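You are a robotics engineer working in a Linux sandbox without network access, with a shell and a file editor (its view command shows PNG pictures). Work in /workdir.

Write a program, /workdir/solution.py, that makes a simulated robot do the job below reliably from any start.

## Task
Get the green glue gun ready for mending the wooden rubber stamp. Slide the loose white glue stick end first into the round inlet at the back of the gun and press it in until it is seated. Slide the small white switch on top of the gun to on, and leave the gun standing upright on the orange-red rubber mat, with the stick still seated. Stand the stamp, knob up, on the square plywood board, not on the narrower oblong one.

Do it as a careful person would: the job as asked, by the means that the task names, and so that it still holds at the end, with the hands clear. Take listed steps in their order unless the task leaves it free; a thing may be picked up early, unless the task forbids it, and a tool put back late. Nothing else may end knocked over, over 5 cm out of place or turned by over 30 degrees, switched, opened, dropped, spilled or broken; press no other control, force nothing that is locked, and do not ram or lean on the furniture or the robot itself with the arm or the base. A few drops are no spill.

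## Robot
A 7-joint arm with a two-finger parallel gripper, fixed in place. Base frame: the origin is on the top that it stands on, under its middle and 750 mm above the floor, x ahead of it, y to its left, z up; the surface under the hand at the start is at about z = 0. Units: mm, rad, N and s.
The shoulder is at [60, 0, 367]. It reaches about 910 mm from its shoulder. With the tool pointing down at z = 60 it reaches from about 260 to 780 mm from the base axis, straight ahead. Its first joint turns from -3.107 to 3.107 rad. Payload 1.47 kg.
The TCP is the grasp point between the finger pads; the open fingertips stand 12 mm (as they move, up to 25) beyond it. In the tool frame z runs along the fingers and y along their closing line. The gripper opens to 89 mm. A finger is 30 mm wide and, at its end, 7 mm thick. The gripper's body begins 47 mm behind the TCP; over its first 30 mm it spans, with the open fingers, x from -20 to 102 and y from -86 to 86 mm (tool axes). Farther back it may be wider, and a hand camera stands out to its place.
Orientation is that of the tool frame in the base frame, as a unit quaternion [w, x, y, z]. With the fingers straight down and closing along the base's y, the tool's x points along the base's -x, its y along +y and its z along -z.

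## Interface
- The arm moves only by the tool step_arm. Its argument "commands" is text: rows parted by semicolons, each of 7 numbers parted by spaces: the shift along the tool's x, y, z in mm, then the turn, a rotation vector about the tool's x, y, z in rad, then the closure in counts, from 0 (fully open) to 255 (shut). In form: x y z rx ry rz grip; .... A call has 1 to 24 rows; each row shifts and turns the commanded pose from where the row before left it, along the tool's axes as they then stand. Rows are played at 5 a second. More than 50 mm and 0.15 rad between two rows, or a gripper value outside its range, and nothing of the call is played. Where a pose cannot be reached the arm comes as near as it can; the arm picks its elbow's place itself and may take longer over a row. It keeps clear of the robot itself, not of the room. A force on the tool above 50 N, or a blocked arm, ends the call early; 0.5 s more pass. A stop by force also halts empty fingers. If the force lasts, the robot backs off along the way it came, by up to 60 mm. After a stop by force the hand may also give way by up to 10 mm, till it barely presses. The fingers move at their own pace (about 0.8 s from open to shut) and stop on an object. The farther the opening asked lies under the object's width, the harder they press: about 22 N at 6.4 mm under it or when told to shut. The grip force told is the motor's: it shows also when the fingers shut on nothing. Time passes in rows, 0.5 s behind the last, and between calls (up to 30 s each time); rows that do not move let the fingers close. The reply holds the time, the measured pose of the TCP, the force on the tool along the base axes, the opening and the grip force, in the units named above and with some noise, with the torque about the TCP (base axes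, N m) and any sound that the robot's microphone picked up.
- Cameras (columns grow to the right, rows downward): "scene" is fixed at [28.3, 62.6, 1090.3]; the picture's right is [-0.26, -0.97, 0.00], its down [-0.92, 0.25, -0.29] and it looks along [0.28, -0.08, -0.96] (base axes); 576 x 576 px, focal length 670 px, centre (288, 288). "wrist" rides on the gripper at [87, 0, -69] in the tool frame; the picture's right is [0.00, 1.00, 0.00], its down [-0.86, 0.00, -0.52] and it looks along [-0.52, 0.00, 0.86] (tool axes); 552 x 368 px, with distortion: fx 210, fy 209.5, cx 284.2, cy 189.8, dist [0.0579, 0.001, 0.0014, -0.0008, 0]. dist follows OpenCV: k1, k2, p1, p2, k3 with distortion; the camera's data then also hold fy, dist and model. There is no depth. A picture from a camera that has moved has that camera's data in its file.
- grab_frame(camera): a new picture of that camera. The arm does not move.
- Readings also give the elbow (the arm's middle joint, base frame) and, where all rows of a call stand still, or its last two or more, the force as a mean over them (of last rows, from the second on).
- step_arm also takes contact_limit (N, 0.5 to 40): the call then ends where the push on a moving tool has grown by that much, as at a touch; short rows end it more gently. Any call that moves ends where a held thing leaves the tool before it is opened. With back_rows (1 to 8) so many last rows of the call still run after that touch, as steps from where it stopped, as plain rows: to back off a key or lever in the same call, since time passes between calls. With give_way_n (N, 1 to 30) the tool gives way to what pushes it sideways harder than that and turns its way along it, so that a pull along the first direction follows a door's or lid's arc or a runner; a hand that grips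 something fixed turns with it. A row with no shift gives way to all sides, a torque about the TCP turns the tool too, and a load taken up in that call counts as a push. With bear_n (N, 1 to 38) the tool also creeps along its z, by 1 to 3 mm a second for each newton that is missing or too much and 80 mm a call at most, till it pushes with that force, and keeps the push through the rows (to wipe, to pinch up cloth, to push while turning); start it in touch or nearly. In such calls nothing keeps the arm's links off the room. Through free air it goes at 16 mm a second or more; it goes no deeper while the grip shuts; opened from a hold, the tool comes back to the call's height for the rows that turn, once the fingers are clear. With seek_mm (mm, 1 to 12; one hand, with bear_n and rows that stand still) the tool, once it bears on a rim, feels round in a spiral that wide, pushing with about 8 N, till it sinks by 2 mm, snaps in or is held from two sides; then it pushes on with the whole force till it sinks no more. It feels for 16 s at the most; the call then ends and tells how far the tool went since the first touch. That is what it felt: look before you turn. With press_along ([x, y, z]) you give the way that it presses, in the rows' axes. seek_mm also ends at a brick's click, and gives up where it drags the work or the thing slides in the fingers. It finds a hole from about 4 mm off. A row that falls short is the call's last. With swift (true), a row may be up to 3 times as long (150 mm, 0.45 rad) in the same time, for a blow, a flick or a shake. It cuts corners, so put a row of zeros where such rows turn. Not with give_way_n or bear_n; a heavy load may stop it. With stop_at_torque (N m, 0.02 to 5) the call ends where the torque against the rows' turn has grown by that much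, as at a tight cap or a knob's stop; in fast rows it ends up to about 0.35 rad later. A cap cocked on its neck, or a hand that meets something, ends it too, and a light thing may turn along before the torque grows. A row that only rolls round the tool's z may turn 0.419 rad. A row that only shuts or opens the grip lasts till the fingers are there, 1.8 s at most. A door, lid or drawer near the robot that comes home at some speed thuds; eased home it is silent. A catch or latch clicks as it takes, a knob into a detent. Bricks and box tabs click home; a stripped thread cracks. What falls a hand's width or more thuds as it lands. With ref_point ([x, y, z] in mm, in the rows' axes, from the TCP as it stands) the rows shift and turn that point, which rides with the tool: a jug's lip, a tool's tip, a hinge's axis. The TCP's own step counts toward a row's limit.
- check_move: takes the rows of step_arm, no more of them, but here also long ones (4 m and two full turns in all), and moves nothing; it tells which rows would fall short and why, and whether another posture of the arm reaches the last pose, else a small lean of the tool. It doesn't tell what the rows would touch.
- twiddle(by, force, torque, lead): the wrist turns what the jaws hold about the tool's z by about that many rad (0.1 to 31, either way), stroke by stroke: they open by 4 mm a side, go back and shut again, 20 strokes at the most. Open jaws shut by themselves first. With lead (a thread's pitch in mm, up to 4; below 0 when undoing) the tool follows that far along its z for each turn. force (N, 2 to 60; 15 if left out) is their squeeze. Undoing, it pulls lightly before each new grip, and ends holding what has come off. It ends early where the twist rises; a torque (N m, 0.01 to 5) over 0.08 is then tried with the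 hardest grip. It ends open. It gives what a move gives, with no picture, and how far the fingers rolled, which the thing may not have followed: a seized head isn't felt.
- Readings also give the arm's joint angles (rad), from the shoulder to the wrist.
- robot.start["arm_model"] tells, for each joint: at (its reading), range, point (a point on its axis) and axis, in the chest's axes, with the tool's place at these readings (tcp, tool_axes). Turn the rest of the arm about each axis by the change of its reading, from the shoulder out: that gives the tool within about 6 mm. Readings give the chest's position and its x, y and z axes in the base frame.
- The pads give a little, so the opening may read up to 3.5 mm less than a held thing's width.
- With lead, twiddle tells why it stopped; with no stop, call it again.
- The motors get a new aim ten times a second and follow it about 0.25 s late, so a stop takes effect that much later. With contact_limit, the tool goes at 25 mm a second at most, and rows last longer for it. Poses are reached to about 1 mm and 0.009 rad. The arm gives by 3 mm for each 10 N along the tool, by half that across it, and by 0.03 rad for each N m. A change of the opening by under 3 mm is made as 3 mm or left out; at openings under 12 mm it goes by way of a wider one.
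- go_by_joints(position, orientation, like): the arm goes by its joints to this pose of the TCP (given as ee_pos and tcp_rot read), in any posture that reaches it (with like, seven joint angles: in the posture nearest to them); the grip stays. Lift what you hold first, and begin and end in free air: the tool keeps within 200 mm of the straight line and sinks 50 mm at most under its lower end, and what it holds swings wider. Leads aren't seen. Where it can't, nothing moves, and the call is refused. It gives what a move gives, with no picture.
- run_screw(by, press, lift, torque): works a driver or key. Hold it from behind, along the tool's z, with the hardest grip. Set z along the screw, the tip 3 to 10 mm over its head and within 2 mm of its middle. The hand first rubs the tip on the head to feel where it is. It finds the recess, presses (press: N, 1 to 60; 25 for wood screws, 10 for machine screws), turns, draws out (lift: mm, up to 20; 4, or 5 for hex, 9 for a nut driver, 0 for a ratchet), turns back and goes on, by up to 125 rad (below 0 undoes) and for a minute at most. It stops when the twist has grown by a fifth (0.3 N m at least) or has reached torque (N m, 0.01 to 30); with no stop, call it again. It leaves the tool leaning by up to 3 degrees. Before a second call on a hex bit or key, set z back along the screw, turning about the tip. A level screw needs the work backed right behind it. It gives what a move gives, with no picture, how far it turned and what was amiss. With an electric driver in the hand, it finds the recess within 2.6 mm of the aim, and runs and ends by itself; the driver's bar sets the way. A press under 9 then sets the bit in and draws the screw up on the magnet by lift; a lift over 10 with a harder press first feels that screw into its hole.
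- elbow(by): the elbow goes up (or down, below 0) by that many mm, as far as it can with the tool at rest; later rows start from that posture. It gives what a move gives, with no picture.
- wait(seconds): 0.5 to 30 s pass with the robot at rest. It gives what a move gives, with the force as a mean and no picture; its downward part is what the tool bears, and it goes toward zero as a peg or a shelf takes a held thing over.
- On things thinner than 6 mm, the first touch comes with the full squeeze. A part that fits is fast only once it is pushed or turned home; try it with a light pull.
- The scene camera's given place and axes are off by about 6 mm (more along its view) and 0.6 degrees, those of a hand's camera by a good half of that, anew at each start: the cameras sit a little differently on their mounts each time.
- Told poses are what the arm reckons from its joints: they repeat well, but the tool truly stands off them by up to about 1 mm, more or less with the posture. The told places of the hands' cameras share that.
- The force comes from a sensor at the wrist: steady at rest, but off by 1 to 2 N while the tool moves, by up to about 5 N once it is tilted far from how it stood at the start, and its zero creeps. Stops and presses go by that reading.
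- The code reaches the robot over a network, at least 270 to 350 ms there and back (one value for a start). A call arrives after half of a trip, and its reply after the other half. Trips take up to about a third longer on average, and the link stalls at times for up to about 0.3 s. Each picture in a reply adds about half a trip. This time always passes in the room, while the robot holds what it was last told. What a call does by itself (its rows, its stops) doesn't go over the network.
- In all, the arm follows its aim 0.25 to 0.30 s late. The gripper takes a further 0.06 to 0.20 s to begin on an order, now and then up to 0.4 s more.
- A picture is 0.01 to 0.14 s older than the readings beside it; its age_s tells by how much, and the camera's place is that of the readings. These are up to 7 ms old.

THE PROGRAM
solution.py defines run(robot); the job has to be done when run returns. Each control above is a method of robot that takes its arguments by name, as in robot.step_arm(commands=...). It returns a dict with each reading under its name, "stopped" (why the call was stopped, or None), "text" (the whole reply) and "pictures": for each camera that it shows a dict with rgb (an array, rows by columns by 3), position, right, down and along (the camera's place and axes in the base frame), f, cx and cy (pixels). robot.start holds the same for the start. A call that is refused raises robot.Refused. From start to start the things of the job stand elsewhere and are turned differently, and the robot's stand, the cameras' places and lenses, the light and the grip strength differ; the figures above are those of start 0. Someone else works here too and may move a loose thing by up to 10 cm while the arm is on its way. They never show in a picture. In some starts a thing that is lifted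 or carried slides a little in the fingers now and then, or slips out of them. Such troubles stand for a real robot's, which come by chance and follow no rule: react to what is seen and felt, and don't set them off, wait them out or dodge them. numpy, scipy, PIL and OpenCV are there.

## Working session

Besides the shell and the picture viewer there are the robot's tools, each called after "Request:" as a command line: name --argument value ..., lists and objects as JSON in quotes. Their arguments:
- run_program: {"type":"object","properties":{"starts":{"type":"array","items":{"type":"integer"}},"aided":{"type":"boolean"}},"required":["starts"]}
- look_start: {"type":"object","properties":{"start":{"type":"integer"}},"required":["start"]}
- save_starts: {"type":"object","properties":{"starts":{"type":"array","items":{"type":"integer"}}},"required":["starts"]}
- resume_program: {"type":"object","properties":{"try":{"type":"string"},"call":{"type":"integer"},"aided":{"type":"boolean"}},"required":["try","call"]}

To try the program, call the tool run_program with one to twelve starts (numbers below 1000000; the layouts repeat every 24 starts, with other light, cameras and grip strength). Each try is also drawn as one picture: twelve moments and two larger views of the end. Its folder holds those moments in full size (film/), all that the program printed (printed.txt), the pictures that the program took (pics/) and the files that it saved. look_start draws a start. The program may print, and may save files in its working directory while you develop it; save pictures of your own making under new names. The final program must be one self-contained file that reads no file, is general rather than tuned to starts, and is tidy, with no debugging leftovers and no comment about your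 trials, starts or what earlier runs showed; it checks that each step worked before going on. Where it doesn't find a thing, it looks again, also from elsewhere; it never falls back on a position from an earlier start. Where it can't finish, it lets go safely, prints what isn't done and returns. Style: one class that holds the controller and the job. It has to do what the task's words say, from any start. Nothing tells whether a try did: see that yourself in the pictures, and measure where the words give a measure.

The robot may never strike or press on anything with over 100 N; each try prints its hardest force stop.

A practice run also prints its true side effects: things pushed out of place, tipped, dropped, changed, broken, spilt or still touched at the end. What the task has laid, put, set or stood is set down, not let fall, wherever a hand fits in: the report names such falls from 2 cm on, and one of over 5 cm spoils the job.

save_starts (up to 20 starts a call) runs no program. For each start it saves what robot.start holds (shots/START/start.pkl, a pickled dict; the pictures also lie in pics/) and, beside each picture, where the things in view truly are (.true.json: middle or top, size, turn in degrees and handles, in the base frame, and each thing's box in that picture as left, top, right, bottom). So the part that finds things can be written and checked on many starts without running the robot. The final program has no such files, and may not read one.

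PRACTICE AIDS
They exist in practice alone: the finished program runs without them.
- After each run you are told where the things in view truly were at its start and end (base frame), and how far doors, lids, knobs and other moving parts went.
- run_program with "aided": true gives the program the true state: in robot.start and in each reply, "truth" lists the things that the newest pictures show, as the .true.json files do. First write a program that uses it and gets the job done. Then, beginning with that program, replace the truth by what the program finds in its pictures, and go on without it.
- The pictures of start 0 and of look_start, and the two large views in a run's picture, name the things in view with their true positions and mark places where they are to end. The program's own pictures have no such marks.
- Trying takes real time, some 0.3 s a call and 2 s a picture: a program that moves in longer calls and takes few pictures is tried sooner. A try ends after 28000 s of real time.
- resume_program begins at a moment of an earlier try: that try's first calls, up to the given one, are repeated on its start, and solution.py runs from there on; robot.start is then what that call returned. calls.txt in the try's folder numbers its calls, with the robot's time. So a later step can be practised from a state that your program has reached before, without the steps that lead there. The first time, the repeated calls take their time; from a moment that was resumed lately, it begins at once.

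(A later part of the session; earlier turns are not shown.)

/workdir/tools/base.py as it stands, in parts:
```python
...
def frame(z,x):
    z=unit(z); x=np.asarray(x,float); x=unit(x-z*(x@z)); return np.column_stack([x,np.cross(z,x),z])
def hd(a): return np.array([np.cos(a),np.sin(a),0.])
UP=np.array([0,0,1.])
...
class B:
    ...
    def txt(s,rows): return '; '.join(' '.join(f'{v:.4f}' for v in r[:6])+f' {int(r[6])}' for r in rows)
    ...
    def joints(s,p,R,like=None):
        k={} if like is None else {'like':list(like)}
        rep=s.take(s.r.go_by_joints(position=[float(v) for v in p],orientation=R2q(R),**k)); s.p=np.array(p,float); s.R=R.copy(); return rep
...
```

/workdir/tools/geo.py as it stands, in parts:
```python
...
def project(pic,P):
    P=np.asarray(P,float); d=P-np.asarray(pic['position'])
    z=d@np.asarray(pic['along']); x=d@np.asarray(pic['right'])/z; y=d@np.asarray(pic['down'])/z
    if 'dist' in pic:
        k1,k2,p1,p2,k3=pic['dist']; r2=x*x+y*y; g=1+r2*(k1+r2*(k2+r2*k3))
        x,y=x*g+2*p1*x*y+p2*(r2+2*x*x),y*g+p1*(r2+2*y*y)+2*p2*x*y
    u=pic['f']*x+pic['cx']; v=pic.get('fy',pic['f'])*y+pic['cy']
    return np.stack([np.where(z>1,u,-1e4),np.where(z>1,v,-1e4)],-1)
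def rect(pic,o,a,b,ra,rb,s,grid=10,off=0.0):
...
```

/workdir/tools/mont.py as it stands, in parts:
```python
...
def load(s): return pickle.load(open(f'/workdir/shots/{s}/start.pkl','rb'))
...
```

Request:
run_program --starts '[5,7,20,23]' --aided true

```text
start 5: the program ran to its end; ended at 57 s after 43 calls; force stops 0; side effects: none; picture: runs/016_start5/film.png
truly, at the start (base frame, mm): hot melt stick middle [177.0, -205.0, 5.0], turned -135.0 degrees; glue gun inlet top [242.0, -386.0, 95.0], turned 137.0 degrees; glue gun switch middle [215.0, -411.0, 117.0], slid to 0.0 (shut 0.0, open 9.0); rubber stamp middle [235.0, 20.0, 38.0], turned 129.0 degrees; plywood coaster blank middle [268.0, -81.0, 3.0], turned -146.0 degrees; glue gun middle [256.0, -373.0, 56.0], turned 42.0 degrees; iron rest top [54.0, -330.0, 6.0], turned -22.0 degrees; silicone iron rest middle [54.0, -330.0, 3.0], turned -22.0 degrees; glue drip tile middle [362.0, -274.0, 3.0], turned 49.0 degrees
truly, at the end (base frame, mm): hot melt stick middle [177.0, -205.0, 5.0], turned -135.0 degrees; glue gun inlet top [57.0, -329.0, 101.0], turned -48.0 degrees; glue gun switch middle [44.0, -362.0, 123.0], slid to 0.0 (shut 0.0, open 9.0); rubber stamp middle [235.0, 20.0, 38.0], turned 129.0 degrees; plywood coaster blank middle [268.0, -81.0, 3.0], turned -146.0 degrees; glue gun middle [63.0, -311.0, 62.0], turned 70.0 degrees; silicone iron rest middle [54.0, -330.0, 3.0], turned -22.0 degrees
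truly, parts that move: glue gun switch slides from 0 (shut) to 9 (open) mm: 0 at the start, 0 to 0 on the way, 0 at the end; dryer switch slides from 0 (shut) to 9 (open) mm: 0 at the start, 0 to 0 on the way, 0 at the end
op 29.7 ang 26.0 [5.76, -1.92]
d 277 [ 0.4  0.  -3. ] [ 0.2 -0.1 -2.7] tilt 0 e 1.0
d 295 [ 0.4 -1.3 -3. ] [ 0.4 -1.7 -2.7] tilt 0 e 1.0
d 314 [ 0.7 -1.9 -3.1] [ 0.5 -2.2 -2.8] tilt 0 e 1.0
d 334 [ 0.4 -1.7 -2.4] [ 0.4 -1.6 -2.5] tilt 0 e 1.0
d 353 [ 0.4 -1.8 -3.1] [ 0.3 -1.5 -2.6] tilt 0 e 1.0
d 374 [ 0.2 -1.1 -2.8] [-0.  -1.3 -2.7] tilt 0 e 0.0
d 393 [ 0.3 -1.2 -2.9] [ 0.3 -1.2 -2.8] tilt 0 e 1.0
d 413 [-0.1 -0.8 -2.4] [-0.  -0.9 -2.5] tilt 0 e 1.0
d 433 [-0.3 -1.2 -2.4] [-0.2 -1.1 -2.5] tilt 0 e 1.0
      [('ue gun', [63.0, -311.0, 62.0], 69.0, 0)]
      [('ue gun', [63.0, -311.0, 62.0], 70.0, 0)]

start 7: the program ran to its end; ended at 60 s after 43 calls; force stops 0; side effects: none; picture: runs/016_start7/film.png
truly, at the start (base frame, mm): hot melt stick middle [270.0, -120.0, 5.0], turned -90.0 degrees; glue gun inlet top [539.0, -252.0, 95.0], turned 163.0 degrees; glue gun switch middle [504.0, -243.0, 117.0], slid to 0.0 (shut 0.0, open 9.0); rubber stamp middle [338.0, 15.0, 38.0], turned 111.0 degrees; plywood coaster blank middle [200.0, 24.0, 3.0], turned -118.0 degrees; glue gun middle [558.0, -256.0, 56.0], turned -15.0 degrees; iron rest top [235.0, -368.0, 6.0], turned -171.0 degrees; silicone iron rest middle [235.0, -368.0, 3.0], turned -171.0 degrees
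truly, at the end (base frame, mm): hot melt stick middle [270.0, -120.0, 5.0], turned -90.0 degrees; glue gun inlet top [236.0, -378.0, 105.0], turned -99.0 degrees; glue gun switch middle [230.0, -344.0, 128.0], slid to 0.0 (shut 0.0, open 9.0); rubber stamp middle [338.0, 15.0, 38.0], turned 111.0 degrees; plywood coaster blank middle [200.0, 24.0, 3.0], turned -118.0 degrees; glue gun middle [240.0, -394.0, 65.0], turned -81.0 degrees; silicone iron rest middle [235.0, -368.0, 3.0], turned -171.0 degrees
truly, parts that move: glue gun switch slides from 0 (shut) to 9 (open) mm: 0 at the start, 0 to 0 on the way, 0 at the end; dryer switch slides from 0 (shut) to 9 (open) mm: 0 at the start, 0 to 0 on the way, 0 at the end
op 29.7 ang -66.0 [4.014, -3.491]
d 242 [ 0.3  0.3 -2.9] [ 0.3  0.1 -2.8] tilt 0 e 1.0
d 275 [ 2.   0.9 -2.7] [ 1.8  0.9 -2.8] tilt 0 e 1.0
d 308 [ 1.8  1.  -2.9] [ 1.3  1.  -2.7] tilt 0 e 1.0
d 340 [ 0.8  0.8 -2.5] [ 0.9  0.8 -2.6] tilt 0 e 0.0
d 371 [ 0.6  0.7 -2.8] [ 0.7  0.8 -2.6] tilt 0 e 1.0
d 402 [ 0.3  0.8 -2.8] [ 0.3  0.9 -2.6] tilt 0 e 0.0
d 433 [ 0.2  1.2 -2.4] [ 0.2  1.  -2.6] tilt 0 e 0.0
d 463 [ 0.1  1.1 -2.7] [ 0.2  0.8 -2.8] tilt 0 e 1.0
d 494 [-0.1  1.  -2.7] [ 0.   0.9 -2.7] tilt 0 e 1.0
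      [('ue gun', [240.0, -394.0, 65.0], -81.0, 3)]
      [('ue gun', [240.0, -394.0, 65.0], -81.0, 3)]

start 20: the program ran to its end; ended at 55 s after 43 calls; force stops 0; side effects: none; picture: runs/016_start20/film.png
truly, at the start (base frame, mm): hot melt stick middle [270.0, -120.0, 5.0], turned -90.0 degrees; glue gun inlet top [522.0, -247.0, 95.0], turned -105.0 degrees; glue gun switch middle [517.0, -282.0, 117.0], slid to 0.0 (shut 0.0, open 9.0); rubber stamp middle [96.0, -198.0, 38.0], turned -142.0 degrees; plywood coaster blank middle [309.0, -5.0, 3.0], turned 30.0 degrees; glue gun middle [525.0, -228.0, 56.0], turned 81.0 degrees; iron rest top [249.0, -342.0, 6.0], turned -102.0 degrees
truly, at the end (base frame, mm): hot melt stick middle [270.0, -120.0, 5.0], turned -90.0 degrees; glue gun inlet top [245.0, -341.0, 101.0], turned 7.0 degrees; glue gun switch middle [280.0, -348.0, 123.0], slid to 0.0 (shut 0.0, open 9.0); rubber stamp middle [96.0, -198.0, 38.0], turned -142.0 degrees; plywood coaster blank middle [309.0, -5.0, 3.0], turned 30.0 degrees; glue gun middle [226.0, -337.0, 62.0], turned 168.0 degrees; silicone iron rest middle [249.0, -342.0, 3.0], turned -102.0 degrees
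truly, parts that move: glue gun switch slides from 0 (shut) to 9 (open) mm: 0 at the start, 0 to 0 on the way, 0 at the end; dryer switch slides from 0 (shut) to 9 (open) mm: 0 at the start, 0 to 0 on the way, 0 at the end
op 29.5 ang 87.0 [5.585, -1.745]
d 217 [ 0.1  0.3 -2.6] [-0.2  0.3 -2.6] tilt 0 e 1.0
d 242 [-0.1  0.3 -2.5] [-0.2 -0.  -2.6] tilt 0 e 1.0
d 265 [-0.  -0.4 -2.5] [-0.1 -0.4 -2.4] tilt 0 e 1.0
d 289 [-0.  -1.1 -2.1] [-0.3 -1.1 -2.4] tilt 0 e 1.0
d 314 [-0.5 -1.6 -2.7] [-0.8 -2.1 -2.5] tilt 0 e 0.0
d 338 [-1.4 -1.8 -2.1] [-1.3 -1.8 -2.2] tilt 1 e 1.0
d 363 [-1.6 -0.7 -2.4] [-1.1 -0.9 -2.1] tilt 0 e 1.0
d 390 [-1.1 -0.5 -2.8] [-1.1 -0.6 -2.5] tilt 1 e 1.0
d 419 [-1.  -0.5 -2.5] [-1.2 -0.2 -2.4] tilt 0 e 1.0
      [('ue gun', [226.0, -337.0, 62.0], 168.0, 0)]
      [('ue gun', [226.0, -337.0, 62.0], 168.0, 0)]

start 23: the program ran to its end; ended at 62 s after 43 calls; force stops 0; side effects: none; picture: runs/016_start23/film.png
truly, at the start (base frame, mm): hot melt stick middle [283.0, 42.0, 5.0], turned -135.0 degrees; glue gun inlet top [439.0, -196.0, 95.0], turned 111.0 degrees; glue gun switch middle [426.0, -162.0, 117.0], slid to 0.0 (shut 0.0, open 9.0); rubber stamp middle [218.0, 24.0, 38.0], turned 53.0 degrees; plywood coaster blank middle [373.0, 105.0, 3.0], turned -79.0 degrees; glue gun middle [446.0, -214.0, 56.0], turned -70.0 degrees; iron rest top [160.0, -272.0, 6.0], turned 36.0 degrees; flat paste brush middle [512.0, 266.0, 87.0], turned 45.0 degrees; glue pump middle [662.0, 299.0, 166.0], slid to -0.0 (shut 0.0, open 13.0)
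truly, at the end (base frame, mm): hot melt stick middle [283.0, 42.0, 5.0], turned -135.0 degrees; glue gun inlet top [153.0, -262.0, 102.0], turned 127.0 degrees; glue gun switch middle [175.0, -290.0, 125.0], slid to 0.0 (shut 0.0, open 9.0); rubber stamp middle [218.0, 24.0, 38.0], turned 53.0 degrees; plywood coaster blank middle [373.0, 105.0, 3.0], turned -79.0 degrees; glue gun middle [142.0, -248.0, 63.0], turned 127.0 degrees; silicone iron rest middle [161.0, -273.0, 3.0], turned 36.0 degrees
truly, parts that move: glue gun switch slides from 0 (shut) to 9 (open) mm: 0 at the start, 0 to 0 on the way, 0 at the end; glue pump slides from 0 (shut) to 13 (open) mm: -0 at the start, -0 to -0 on the way, -0 at the end; dryer switch slides from 0 (shut) to 9 (open) mm: 0 at the start, 0 to 0 on the way, 0 at the end
op 29.7 ang -164.0 [2.967, -4.538]
d 246 [ 0.7 -0.1 -3.4] [ 0.8  0.1 -3.2] tilt 0 e 0.0
d 242 [ 0.2  0.6 -2.8] [ 0.3  0.7 -2.7] tilt 2 e 0.0
d 236 [-0.   1.  -3.2] [-0.   1.1 -3. ] tilt 3 e 0.0
d 229 [-0.1  1.7 -3.1] [-0.4  1.5 -2.9] tilt 2 e 0.0
d 226 [-0.5  0.6 -2.8] [-0.6  0.3 -2.7] tilt 3 e 1.0
d 231 [-0.8  0.4 -2.8] [-0.8  0.2 -2.8] tilt 3 e 0.0
d 248 [-0.8  0.2 -3.2] [-0.5 -0.2 -3. ] tilt 3 e 0.0
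d 277 [-0.8 -0.2 -2.8] [-0.7 -0.3 -3. ] tilt 2 e 1.0
d 316 [-0.9 -0.8 -3.8] [-0.8 -0.7 -3.6] tilt 3 e 1.0
      [('ue gun', [142.0, -248.0, 63.0], 127.0, 1)]
      [('ue gun', [142.0, -248.0, 63.0], 127.0, 1)]
```

```bash
cd /workdir
python3 - <<'E'
import sys,json,glob; sys.path.insert(0,'tools')
from geo import *
c=np.array([154,327,0.]); U=np.array([0,0,1.])
ims=[]
for k,a in enumerate((0,90)):
    pic=pickle.load(open(f'runs/014_start0/snap_stamp{k}.pkl','rb'))['pic']
    a=np.radians(56+a+90); d=np.array([np.cos(a),np.sin(a),0])
    ims.append(np.hstack([pic['rgb'][...,::-1],rect(pic,c,d,U,(-46,46),(-8,84),4)]))
ims=[np.hstack([ims[0],cv2.imread(sorted(glob.glob('runs/016_start7/pics/*wrist.png'))[-2])]),np.hstack([ims[1],cv2.imread(sorted(glob.glob('runs/016_start23/pics/*wrist.png'))[-1])])]
cv2.imwrite('tmp/a.png',np.vstack(ims))
E
```

```text
(no output)
```

View /workdir/tmp/a.png

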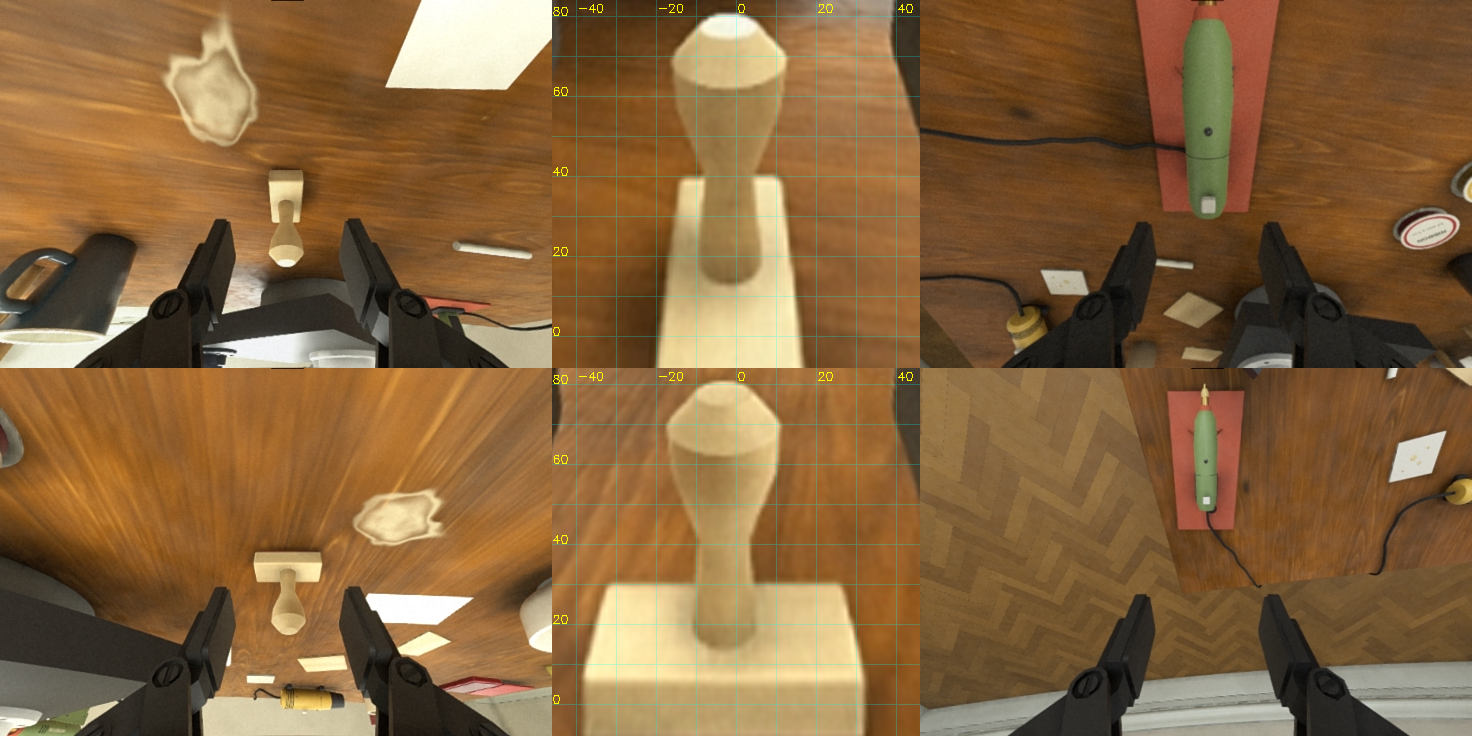

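```bash
cd /workdir
cat > tools/exp5.py <<'E'
def run(robot):
    b=B(robot); S=np.array([60,0,0.])
    def chk(poses):
        rows=[];p0,R0=b.p,b.R
        for p,R in poses:
            rows+=b.rows(p,R,step=5000,turn=1.5,p0=p0,R0=R0); p0,R0=p,R
        return robot.check_move(commands=b.txt(rows))['text']
    seen=set()
    for az in (0.0,0.7,-1.6):
      d=hd(az); t=np.cross(UP,d)
      for name,x in (('cam out',d),('cam side',t),('cam in',-d)):
        b.joints(S+d*380+UP*250,frame(-UP,x)); print('az',az,name,np.round(b.last['joint angles'],1))
        for z,lean in ((26,0),(80,0),(116,0),(75,0.35),(70,0.7),(70,1.0)):
            R=Rot.from_rotvec(t*lean).as_matrix()@frame(-UP,x); res=''
            for r in (260,230,200,180,160,140,120):
                p=S+d*r+UP*z; tx=chk([(p+UP*80,R),(p,R)])
                k='.' if 'fall short' not in tx or 'no row' in tx else ('a' if 'another posture' in tx else 'X'); res+=k
                key=''.join(c for c in tx if c.isalpha())
                if key not in seen and len(seen)<9: seen.add(key); print('   >>',tx)
            print('  z',z,'lean',lean,res,end=';')
        print()
E
cat tools/base.py tools/exp5.py > solution.py
```

```text
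(no output)
```

Request:
run_program --starts '[22]'

```text
start 22: the program ran to its end; ended at 150 s after 387 calls; force stops 0; side effects: none; picture: runs/017_start22/film.png
truly, at the start (base frame, mm): hot melt stick middle [354.0, 42.0, 5.0], turned -135.0 degrees; glue gun inlet top [372.0, -109.0, 95.0], turned -19.0 degrees; glue gun switch middle [406.0, -120.0, 117.0], slid to 0.0 (shut 0.0, open 9.0); rubber stamp middle [190.0, 47.0, 38.0], turned -26.0 degrees; plywood coaster blank middle [277.0, 165.0, 3.0], turned 61.0 degrees; glue gun middle [354.0, -103.0, 56.0], turned 162.0 degrees; iron rest top [226.0, -281.0, 6.0], turned -39.0 degrees; glue drip tile middle [539.0, -27.0, 3.0], turned 49.0 degrees
truly, at the end (base frame, mm): hot melt stick middle [354.0, 42.0, 5.0], turned -135.0 degrees; glue gun inlet top [372.0, -109.0, 95.0], turned -19.0 degrees; glue gun switch middle [406.0, -120.0, 117.0], slid to 0.0 (shut 0.0, open 9.0); rubber stamp middle [190.0, 47.0, 38.0], turned -26.0 degrees; plywood coaster blank middle [277.0, 165.0, 3.0], turned 61.0 degrees; glue gun middle [354.0, -103.0, 56.0], turned 162.0 degrees; iron rest top [226.0, -281.0, 6.0], turned -39.0 degrees; silicone iron rest middle [226.0, -281.0, 3.0], turned -39.0 degrees
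truly, parts that move: glue gun switch slides from 0 (shut) to 9 (open) mm: 0 at the start, 0 to 0 on the way, 0 at the end; dryer switch slides from 0 (shut) to 9 (open) mm: 0 at the start, 0 to 0 on the way, 0 at the end; glue pump slides from 0 (shut) to 13 (open) mm: -0 at the start, -0 to -0 on the way, -0 at the end
s the last pose from here; it does with the tool turned by [0.0, 0.262, 0.0] rad about the base axes)
  z 26 lean 0 ....aaX;  z 80 lean 0 ....aaX;  z 116 lean 0 ....aaX;  z 75 lean 0.35 .......;  z 70 lean 0.7 .......;  z 70 lean 1.0 .......;
az 0.0 cam side [ 1.5 -0.9 -1.3  2.4 -0.9  1.3 -0.9]
   >> would fall short: row 1, 2 (row 1: the arm would meet the robot's body; short by 25.0 mm and 0.0 rad; no clear posture reaches the last pose from here; it does with the tool turned by [0.0, 0.262, 0.0] rad about the base axes)
   >> would fall short: row 1, 2 (row 1: joint 4 at its end (1 is at the shoulder); short by 61.0 mm and 0.0 rad; no clear posture reaches the last pose from here)
  z 26 lean 0 ....XXX;  z 80 lean 0 ....XXX;   >> would fall short: row 1, 2 (row 1: the arm would meet the robot's body; short by 32.0 mm and 0.0 rad; no clear posture reaches the last pose from here)
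  z 116 lean 0 ....aXX;   >> would fall short: row 2 (row 2: the arm would meet the robot's body; short by 54.0 mm and 0.0 rad; another posture of the arm reaches the last pose)
  z 75 lean 0.35 .....aX;  z 70 lean 0.7 ......X;  z 70 lean 1.0 ......a;
az 0.0 cam in [ 1.5 -1.1 -1.3  2.4 -1.1  1.4 -2.3]
  z 26 lean 0 ...XXXX;  z 80 lean 0 ...XXXX;  z 116 lean 0 ...XXXX;  z 75 lean 0.35 .....XX;  z 70 lean 0.7 .......;  z 70 lean 1.0 .......;
az 0.7 cam out [ 0.3 -0.2  0.4  2.5  0.1  0.8 -0.1]
  z 26 lean 0 ...XXXX;  z 80 lean 0 ...aXXX;  z 116 lean 0 ...aaXX;  z 75 lean 0.35 ....XXX;  z 70 lean 0.7 ....XXX;  z 70 lean 1.0 ....XXX;
az 0.7 cam side [ 0.9 -0.2 -0.2  2.5 -0.   0.8 -1.5]
  z 26 lean 0 ...XXXX;  z 80 lean 0 ....XXX;  z 116 lean 0 ....XXX;  z 75 lean 0.35 ....XXX;  z 70 lean 0.7 ....XXX;  z 70 lean 1.0 ......X;
az 0.7 cam in [ 1.2 -0.2 -0.5  2.5 -0.1  0.9 -3. ]
  z 26 lean 0 ..XXXXX;  z 80 lean 0 ....XXX;  z 116 lean 0 ....XXX;  z 75 lean 0.35 ....XXX;  z 70 lean 0.7 ....XXX;  z 70 lean 1.0 ....XXX;
az -1.6 cam out [-1.6 -0.2 -0.   2.5  0.   0.8  0. ]
  z 26 lean 0 ...aaXX;  z 80 lean 0 ..aaaXX;  z 116 lean 0 ..aaaXX;  z 75 lean 0.35 .....XX;  z 70 lean 0.7 .....XX;  z 70 lean 1.0 .....XX;
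az -1.6 cam side [-0.4 -0.4 -1.1  2.5 -0.5  0.9 -1.2]
  z 26 lean 0 ..XXXXX;  z 80 lean 0 ..aXXXX;  z 116 lean 0 ..aaXXX;  z 75 lean 0.35 ...XXXX;  z 70 lean 0.7 ....XXX;  z 70 lean 1.0 .......;
az -1.6 cam in [-0.1 -1.  -1.3  2.4 -1.   1.3 -2.4]
  z 26 lean 0 .XXXXXX;  z 80 lean 0 ..aaXXX;  z 116 lean 0 ..aaXXX;  z 75 lean 0.35 .....XX;  z 70 lean 0.7 .....XX;  z 70 lean 1.0 .....XX;
```

```bash
cd /workdir; R=$(ls -d runs/* | tail -1); cut -c1-330 $R/printed.txt | head -24
```

```text
az 0.0 cam out [ 0.5 -0.2 -0.4  2.5 -0.1  0.9  0.1]
   >> every row is in reach
   >> would fall short: row 1, 2 (row 1: joint 4 at its end (1 is at the shoulder); short by 22.0 mm and 0.0 rad; another posture of the arm reaches the last pose)
   >> would fall short: row 1, 2 (row 1: joint 4 at its end (1 is at the shoulder); short by 61.0 mm and 0.0 rad; no clear posture reaches the last pose from here; it does with the tool turned by [0.0, 0.262, 0.0] rad about the base axes)
  z 26 lean 0 ....aaX;  z 80 lean 0 ....aaX;  z 116 lean 0 ....aaX;  z 75 lean 0.35 .......;  z 70 lean 0.7 .......;  z 70 lean 1.0 .......;
az 0.0 cam side [ 1.5 -0.9 -1.3  2.4 -0.9  1.3 -0.9]
   >> would fall short: row 1, 2 (row 1: the arm would meet the robot's body; short by 25.0 mm and 0.0 rad; no clear posture reaches the last pose from here; it does with the tool turned by [0.0, 0.262, 0.0] rad about the base axes)
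   >> would fall short: row 1, 2 (row 1: joint 4 at its end (1 is at the shoulder); short by 61.0 mm and 0.0 rad; no clear posture reaches the last pose from here)
  z 26 lean 0 ....XXX;  z 80 lean 0 ....XXX;   >> would fall short: row 1, 2 (row 1: the arm would meet the robot's body; short by 32.0 mm and 0.0 rad; no clear posture reaches the last pose from here)
  z 116 lean 0 ....aXX;   >> would fall short: row 2 (row 2: the arm would meet the robot's body; short by 54.0 mm and 0.0 rad; another posture of the arm reaches the last pose)
  z 75 lean 0.35 .....aX;  z 70 lean 0.7 ......X;  z 70 lean 1.0 ......a;
az 0.0 cam in [ 1.5 -1.1 -1.3  2.4 -1.1  1.4 -2.3]
  z 26 lean 0 ...XXXX;  z 80 lean 0 ...XXXX;  z 116 lean 0 ...XXXX;  z 75 lean 0.35 .....XX;  z 70 lean 0.7 .......;  z 70 lean 1.0 .......;
az 0.7 cam out [ 0.3 -0.2  0.4  2.5  0.1  0.8 -0.1]
  z 26 lean 0 ...XXXX;  z 80 lean 0 ...aXXX;  z 116 lean 0 ...aaXX;  z 75 lean 0.35 ....XXX;  z 70 lean 0.7 ....XXX;  z 70 lean 1.0 ....XXX;
az 0.7 cam side [ 0.9 -0.2 -0.2  2.5 -0.   0.8 -1.5]
  z 26 lean 0 ...XXXX;  z 80 lean 0 ....XXX;  z 116 lean 0 ....XXX;  z 75 lean 0.35 ....XXX;  z 70 lean 0.7 ....XXX;  z 70 lean 1.0 ......X;
az 0.7 cam in [ 1.2 -0.2 -0.5  2.5 -0.1  0.9 -3. ]
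  z 26 lean 0 ..XXXXX;  z 80 lean 0 ....XXX;  z 116 lean 0 ....XXX;  z 75 lean 0.35 ....XXX;  z 70 lean 0.7 ....XXX;  z 70 lean 1.0 ....XXX;
az -1.6 cam out [-1.6 -0.2 -0.   2.5  0.   0.8  0. ]
  z 26 lean 0 ...aaXX;  z 80 lean 0 ..aaaXX;  z 116 lean 0 ..aaaXX;  z 75 lean 0.35 .....XX;  z 70 lean 0.7 .....XX;  z 70 lean 1.0 .....XX;
az -1.6 cam side [-0.4 -0.4 -1.1  2.5 -0.5  0.9 -1.2]
  z 26 lean 0 ..XXXXX;  z 80 lean 0 ..aXXXX;  z 116 lean 0 ..aaXXX;  z 75 lean 0.35 ...XXXX;  z 70 lean 0.7 ....XXX;  z 70 lean 1.0 .......;
az -1.6 cam in [-0.1 -1.  -1.3  2.4 -1.   1.3 -2.4]
```

```bash
cd /workdir
cat > tools/colors.py <<'E'
import sys,json; sys.path.insert(0,'tools')
from geo import *
import collections
D=collections.defaultdict(list)
def hd(a): a=np.radians(a); return np.array([np.cos(a),np.sin(a),0])
for s in range(40):
    d=pickle.load(open(f'shots/{s}/start.pkl','rb'))
    for c in ('scene','wrist'):
        pic=d['pictures'][c]; T={t['name']:t for t in json.load(open(f'shots/{s}/pics/000_{c}.true.json'))['things']}
        im=cv2.GaussianBlur(pic['rgb'].astype(np.float32),(0,0),0.7); L=np.log(im+4)
        f=np.stack([L[...,0]-L[...,1],L[...,1]-L[...,2],L[...,1]],-1)
        X,Y=np.meshgrid(np.arange(0,600,8.),np.arange(-500,500,8.)); uv=project(pic,np.stack([X,Y,0*X],-1)).reshape(-1,2).round().astype(int)
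        ok=(uv[:,0]>=0)&(uv[:,1]>=0)&(uv[:,0]<im.shape[1])&(uv[:,1]<im.shape[0]); v=f[uv[ok,1],uv[ok,0]]
        v=v[(v[:,0]>0.3)&(v[:,1]>0.3)]; ref=np.median(v,0); D[c,'ref'].append(ref); 
        D[c,'tab5'].append(np.percentile(v-ref,3,0)); D[c,'tab95'].append(np.percentile(v-ref,97,0))
        for n,off in (('hot melt stick',0),('rubber stamp',34),('plywood coaster blank',2),('glue gun',45),('iron rest',0),('glue drip tile',2),('glue gun switch',4)):
            if n not in T: continue
            P=np.array(T[n].get('centre',T[n].get('top')))+[0,0,off]; u,w=project(pic,P).round().astype(int)
            if not(8<u<im.shape[1]-8 and 8<w<im.shape[0]-8): continue
            if n=='hot melt stick' or n=='glue gun switch':
                pt=f[w-6:w+7,u-6:u+7].reshape(-1,3); val=pt[np.argmax(pt[:,2])]
            else: val=np.median(f[w-2:w+3,u-2:u+3].reshape(-1,3),0)
            D[c,n].append(val-ref)
for k,v in sorted(D.items()):
    v=np.array(v); print(k,len(v),' | '.join(' '.join(f'{x:5.2f}' for x in np.percentile(v[:,i],[0,15,50,85,100])) for i in range(3)))
E
python3 tools/colors.py
```

```text
('scene', 'glue drip tile') 15 -0.43 -0.43 -0.39 -0.38 -0.36 | -0.67 -0.61 -0.55 -0.51 -0.43 |  0.89  0.93  1.00  1.16  1.33
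('scene', 'glue gun') 40 -0.59 -0.57 -0.56 -0.55 -0.31 | -0.52 -0.24 -0.20 -0.14 -0.11 |  0.16  0.53  0.63  0.72  0.91
('scene', 'glue gun switch') 40 -0.59 -0.43 -0.41 -0.40 -0.39 | -0.61 -0.56 -0.53 -0.50 -0.20 |  0.54  1.01  1.05  1.12  1.17
('scene', 'hot melt stick') 40 -0.42 -0.41 -0.40 -0.39 -0.06 | -0.61 -0.57 -0.53 -0.50 -0.09 |  0.21  1.10  1.14  1.18  1.27
('scene', 'iron rest') 39  0.21  0.22  0.24  0.26  0.28 | -0.40 -0.37 -0.33 -0.31 -0.28 |  0.03  0.15  0.24  0.32  0.40
('scene', 'plywood coaster blank') 40 -0.29 -0.27 -0.26 -0.25 -0.22 | -0.36 -0.32 -0.29 -0.27 -0.23 |  0.63  0.78  0.84  0.87  0.92
('scene', 'ref') 40  0.34  0.39  0.43  0.47  0.55 |  0.57  0.59  0.64  0.70  0.76 |  3.91  4.15  4.23  4.35  4.44
('scene', 'rubber stamp') 40 -0.43 -0.30 -0.28 -0.25 -0.01 | -0.66 -0.36 -0.32 -0.27 -0.03 | -0.02  0.57  0.88  0.97  1.26
('scene', 'tab5') 40 -0.15 -0.13 -0.07 -0.05 -0.03 | -0.42 -0.35 -0.25 -0.15 -0.11 | -0.54 -0.49 -0.38 -0.33 -0.24
('scene', 'tab95') 40  0.05  0.05  0.12  0.25  0.27 |  0.18  0.21  0.25  0.28  0.34 |  0.16  0.18  0.23  0.28  0.48
('wrist', 'glue drip tile') 15 -0.41 -0.39 -0.38 -0.37 -0.37 | -0.53 -0.53 -0.51 -0.48 -0.43 |  0.84  0.86  0.95  0.97  1.02
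('wrist', 'glue gun') 39 -0.60 -0.58 -0.56 -0.55 -0.36 | -0.55 -0.26 -0.23 -0.19 -0.18 | -0.64  0.55  0.63  0.70  0.78
('wrist', 'glue gun switch') 39 -0.44 -0.43 -0.41 -0.40 -0.29 | -0.61 -0.59 -0.57 -0.54 -0.22 |  0.40  0.97  1.02  1.07  1.18
('wrist', 'hot melt stick') 35 -0.43 -0.42 -0.41 -0.40 -0.38 | -0.66 -0.59 -0.57 -0.55 -0.48 |  0.90  1.02  1.08  1.13  1.18
('wrist', 'iron rest') 21  0.19  0.20  0.22  0.24  0.26 | -0.43 -0.39 -0.36 -0.32 -0.28 |  0.08  0.21  0.26  0.35  0.37
('wrist', 'plywood coaster blank') 32 -0.33 -0.27 -0.26 -0.25 -0.24 | -0.41 -0.35 -0.32 -0.30 -0.25 |  0.73  0.77  0.80  0.84  0.93
('wrist', 'ref') 40  0.33  0.39  0.43  0.46  0.49 |  0.59  0.62  0.66  0.70  0.73 |  3.97  4.26  4.40  4.50  4.65
('wrist', 'rubber stamp') 18 -0.34 -0.32 -0.30 -0.28 -0.25 | -0.42 -0.40 -0.36 -0.33 -0.30 | -0.84  0.81  0.88  0.96  1.01
('wrist', 'tab5') 40 -0.15 -0.12 -0.07 -0.06 -0.03 | -0.41 -0.35 -0.22 -0.16 -0.14 | -0.50 -0.38 -0.33 -0.26 -0.20
('wrist', 'tab95') 40  0.05  0.05  0.07  0.22  0.26 |  0.19  0.22  0.26  0.28  0.31 |  0.13  0.15  0.20  0.29  0.41
```

```bash
cd /workdir && cat tools/base.py && cat tools/geo.py && cat tools/grid.py && ls runs shots | head -80
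```

```text
import numpy as np, cv2, pickle
from scipy.spatial.transform import Rotation as Rot
def unit(v):
    v=np.asarray(v,float); return v/np.linalg.norm(v)
def q2R(q): return Rot.from_quat([q[1],q[2],q[3],q[0]]).as_matrix()
def R2q(R):
    x,y,z,w=Rot.from_matrix(R).as_quat(); return [float(w),float(x),float(y),float(z)]
def frame(z,x):
    z=unit(z); x=np.asarray(x,float); x=unit(x-z*(x@z)); return np.column_stack([x,np.cross(z,x),z])
def hd(a): return np.array([np.cos(a),np.sin(a),0.])
UP=np.array([0,0,1.])
CAM=np.array([87,0,-69.])
class B:
    def __init__(s,robot):
        s.r=robot; s.truth={}; s.take(robot.start); s.grip=0 if s.last['opening']>80 else 255; s.n=0
        s.p=s.pos.copy(); s.R=s.rot.copy()
    def take(s,rep):
        s.last=rep; s.pos=np.array(rep['ee_pos'],float); s.rot=q2R(rep['tcp_rot'])
        tr=rep.get('truth')
        if tr:
            for t in (tr['things'] if isinstance(tr,dict) else tr): s.truth[t['name']]=t
        return rep
    def rows(s,p,R,step=45,turn=0.14,grip=None,p0=None,R0=None):
        p0=s.p if p0 is None else p0; R0=s.R if R0 is None else R0
        rv=Rot.from_matrix(R0.T@R).as_rotvec()
        n=int(max(1,np.ceil(np.linalg.norm(p-p0)/step),np.ceil(np.linalg.norm(rv)/turn)))
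        out=[];Rc=R0
        for i in range(n):
            out.append([*(Rc.T@(p-p0)/n),*(rv/n),s.grip if grip is None else grip]); Rc=Rc@Rot.from_rotvec(rv/n).as_matrix()
        return out
    def txt(s,rows): return '; '.join(' '.join(f'{v:.4f}' for v in r[:6])+f' {int(r[6])}' for r in rows)
    def play(s,rows,**k):
        for i in range(0,len(rows),24):
            rep=s.take(s.r.step_arm(commands=s.txt(rows[i:i+24]),**k))
            if rep['stopped']: print('STOP',rep['stopped'][:90]); s.p=s.pos.copy(); s.R=s.rot.copy(); break
            for r in rows[i:i+24]:
                s.p=s.p+s.R@np.array(r[:3]); s.R=s.R@Rot.from_rotvec(r[3:6]).as_matrix()
        return rep
    def move(s,p,R=None,step=45,turn=0.14,**k):
        R=s.R if R is None else R
        return s.play(s.rows(np.asarray(p,float),R,step,turn),**k)
    def joints(s,p,R,like=None):
        k={} if like is None else {'like':list(like)}
        rep=s.take(s.r.go_by_joints(position=[float(v) for v in p],orientation=R2q(R),**k)); s.p=np.array(p,float); s.R=R.copy(); return rep
    def setgrip(s,g):
        s.grip=g; return s.play([[0,0,0,0,0,0,g]])
    def snap(s,cam='wrist',name=None):
        rep=s.r.grab_frame(camera=cam)
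        if 'ee_pos' in rep: s.take(rep)
        pic=rep['pictures'][cam]
        pickle.dump({'pic':pic,'pos':s.pos,'rot':s.rot,'truth':rep.get('truth')},open(f'snap_{name or s.n}.pkl','wb')); s.n+=1
        return pic
    def show(s,t,f=None):
        r=s.last; F=np.array(r['ft_force']); e=s.pos-s.p; T=np.array(r['ft_torque'])
        if f is not None: M=np.array([f,np.cross(UP,f),UP]); F=M@F; e=M@e; T=M@T
        extra=[l for l in r['text'].split('\n') if l.split(':')[0] not in ('time','ee_pos','tcp_rot','ft_force','ft_torque','opening','finger_force','joint angles','elbow','chest position','chest axes') and not l.startswith('joints allow') and not l.startswith('stopped in')]
        print(t,np.round(s.pos,1),'e',np.round(e,1),np.round(Rot.from_matrix(s.R.T@s.rot).as_rotvec()*1000),'F',np.round(F,1),'T',np.round(T,2),'op',r['opening'],r['finger_force'],extra)
    def tr(s,*names):
        print('     ',[(n[-6:],s.truth[n].get('centre',s.truth[n].get('top')),s.truth[n].get('yaw'),s.truth[n].get('tilt',s.truth[n].get('now'))) for n in names])
import numpy as np, cv2, pickle
def project(pic,P):
    P=np.asarray(P,float); d=P-np.asarray(pic['position'])
    z=d@np.asarray(pic['along']); x=d@np.asarray(pic['right'])/z; y=d@np.asarray(pic['down'])/z
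    if 'dist' in pic:
        k1,k2,p1,p2,k3=pic['dist']; r2=x*x+y*y; g=1+r2*(k1+r2*(k2+r2*k3))
        x,y=x*g+2*p1*x*y+p2*(r2+2*x*x),y*g+p1*(r2+2*y*y)+2*p2*x*y
    u=pic['f']*x+pic['cx']; v=pic.get('fy',pic['f'])*y+pic['cy']
    return np.stack([np.where(z>1,u,-1e4),np.where(z>1,v,-1e4)],-1)
def rect(pic,o,a,b,ra,rb,s,grid=10,off=0.0):
    A,Bv=np.meshgrid(np.arange(ra[0],ra[1],1/s),np.arange(rb[1],rb[0],-1/s))
    P=o+A[...,None]*a+Bv[...,None]*b
    uv=(project(pic,P)+off).astype(np.float32)
    im=cv2.remap(pic['rgb'][...,::-1].copy(),uv[...,0],uv[...,1],cv2.INTER_CUBIC)
    if grid:
        ov=im.copy()
        for x in range(int(np.ceil(ra[0]/grid))*grid,int(ra[1]),grid):
            X=int((x-ra[0])*s); cv2.line(ov,(X,0),(X,im.shape[0]),(255,255,0),1)
            if x%(2*grid)==0: cv2.putText(im,str(x),(X+1,12),0,0.4,(0,255,255),1); cv2.putText(ov,str(x),(X+1,12),0,0.4,(0,255,255),1)
        for y in range(int(np.ceil(rb[0]/grid))*grid,int(rb[1]),grid):
            Y=int((rb[1]-y)*s); cv2.line(ov,(0,Y),(im.shape[1],Y),(255,255,0),1)
            if y%(2*grid)==0: cv2.putText(im,str(y),(0,Y-1),0,0.4,(0,255,255),1); cv2.putText(ov,str(y),(0,Y-1),0,0.4,(0,255,255),1)
        im=cv2.addWeighted(im,0.75,ov,0.25,0)
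    return im
import sys,cv2,numpy as np
# grid.py out cols scale files...
out,cols,sc=sys.argv[1],int(sys.argv[2]),float(sys.argv[3])
ims=[]
for f in sys.argv[4:]:
    im=cv2.imread(f); im=cv2.resize(im,None,fx=sc,fy=sc,interpolation=cv2.INTER_CUBIC if sc>1 else cv2.INTER_AREA)
    cv2.putText(im,'/'.join(f.split('/')[-3::2]),(3,14),0,0.45,(0,255,255),1); ims.append(im)
h=max(i.shape[0] for i in ims); w=max(i.shape[1] for i in ims)
rows=(len(ims)+cols-1)//cols
M=np.zeros((rows*h,cols*w,3),np.uint8)
for k,i in enumerate(ims): M[k//cols*h:k//cols*h+i.shape[0],k%cols*w:k%cols*w+i.shape[1]]=i
cv2.imwrite(out,M)
runs:
003_start10
004_start10
005_start10
006_start10
007_start10
008_start22
009_start22
010_start22
011_start22
012_start22
013_start10
014_start0
014_start23
014_start5
015_start0
016_start20
016_start23
016_start5
016_start7
017_start22

shots:
0
1
10
11
12
13
14
15
16
17
18
19
2
20
21
22
23
24
25
26
27
28
29
3
30
31
32
33
34
35
36
37
38
39
4
5
6
7
8
9
```

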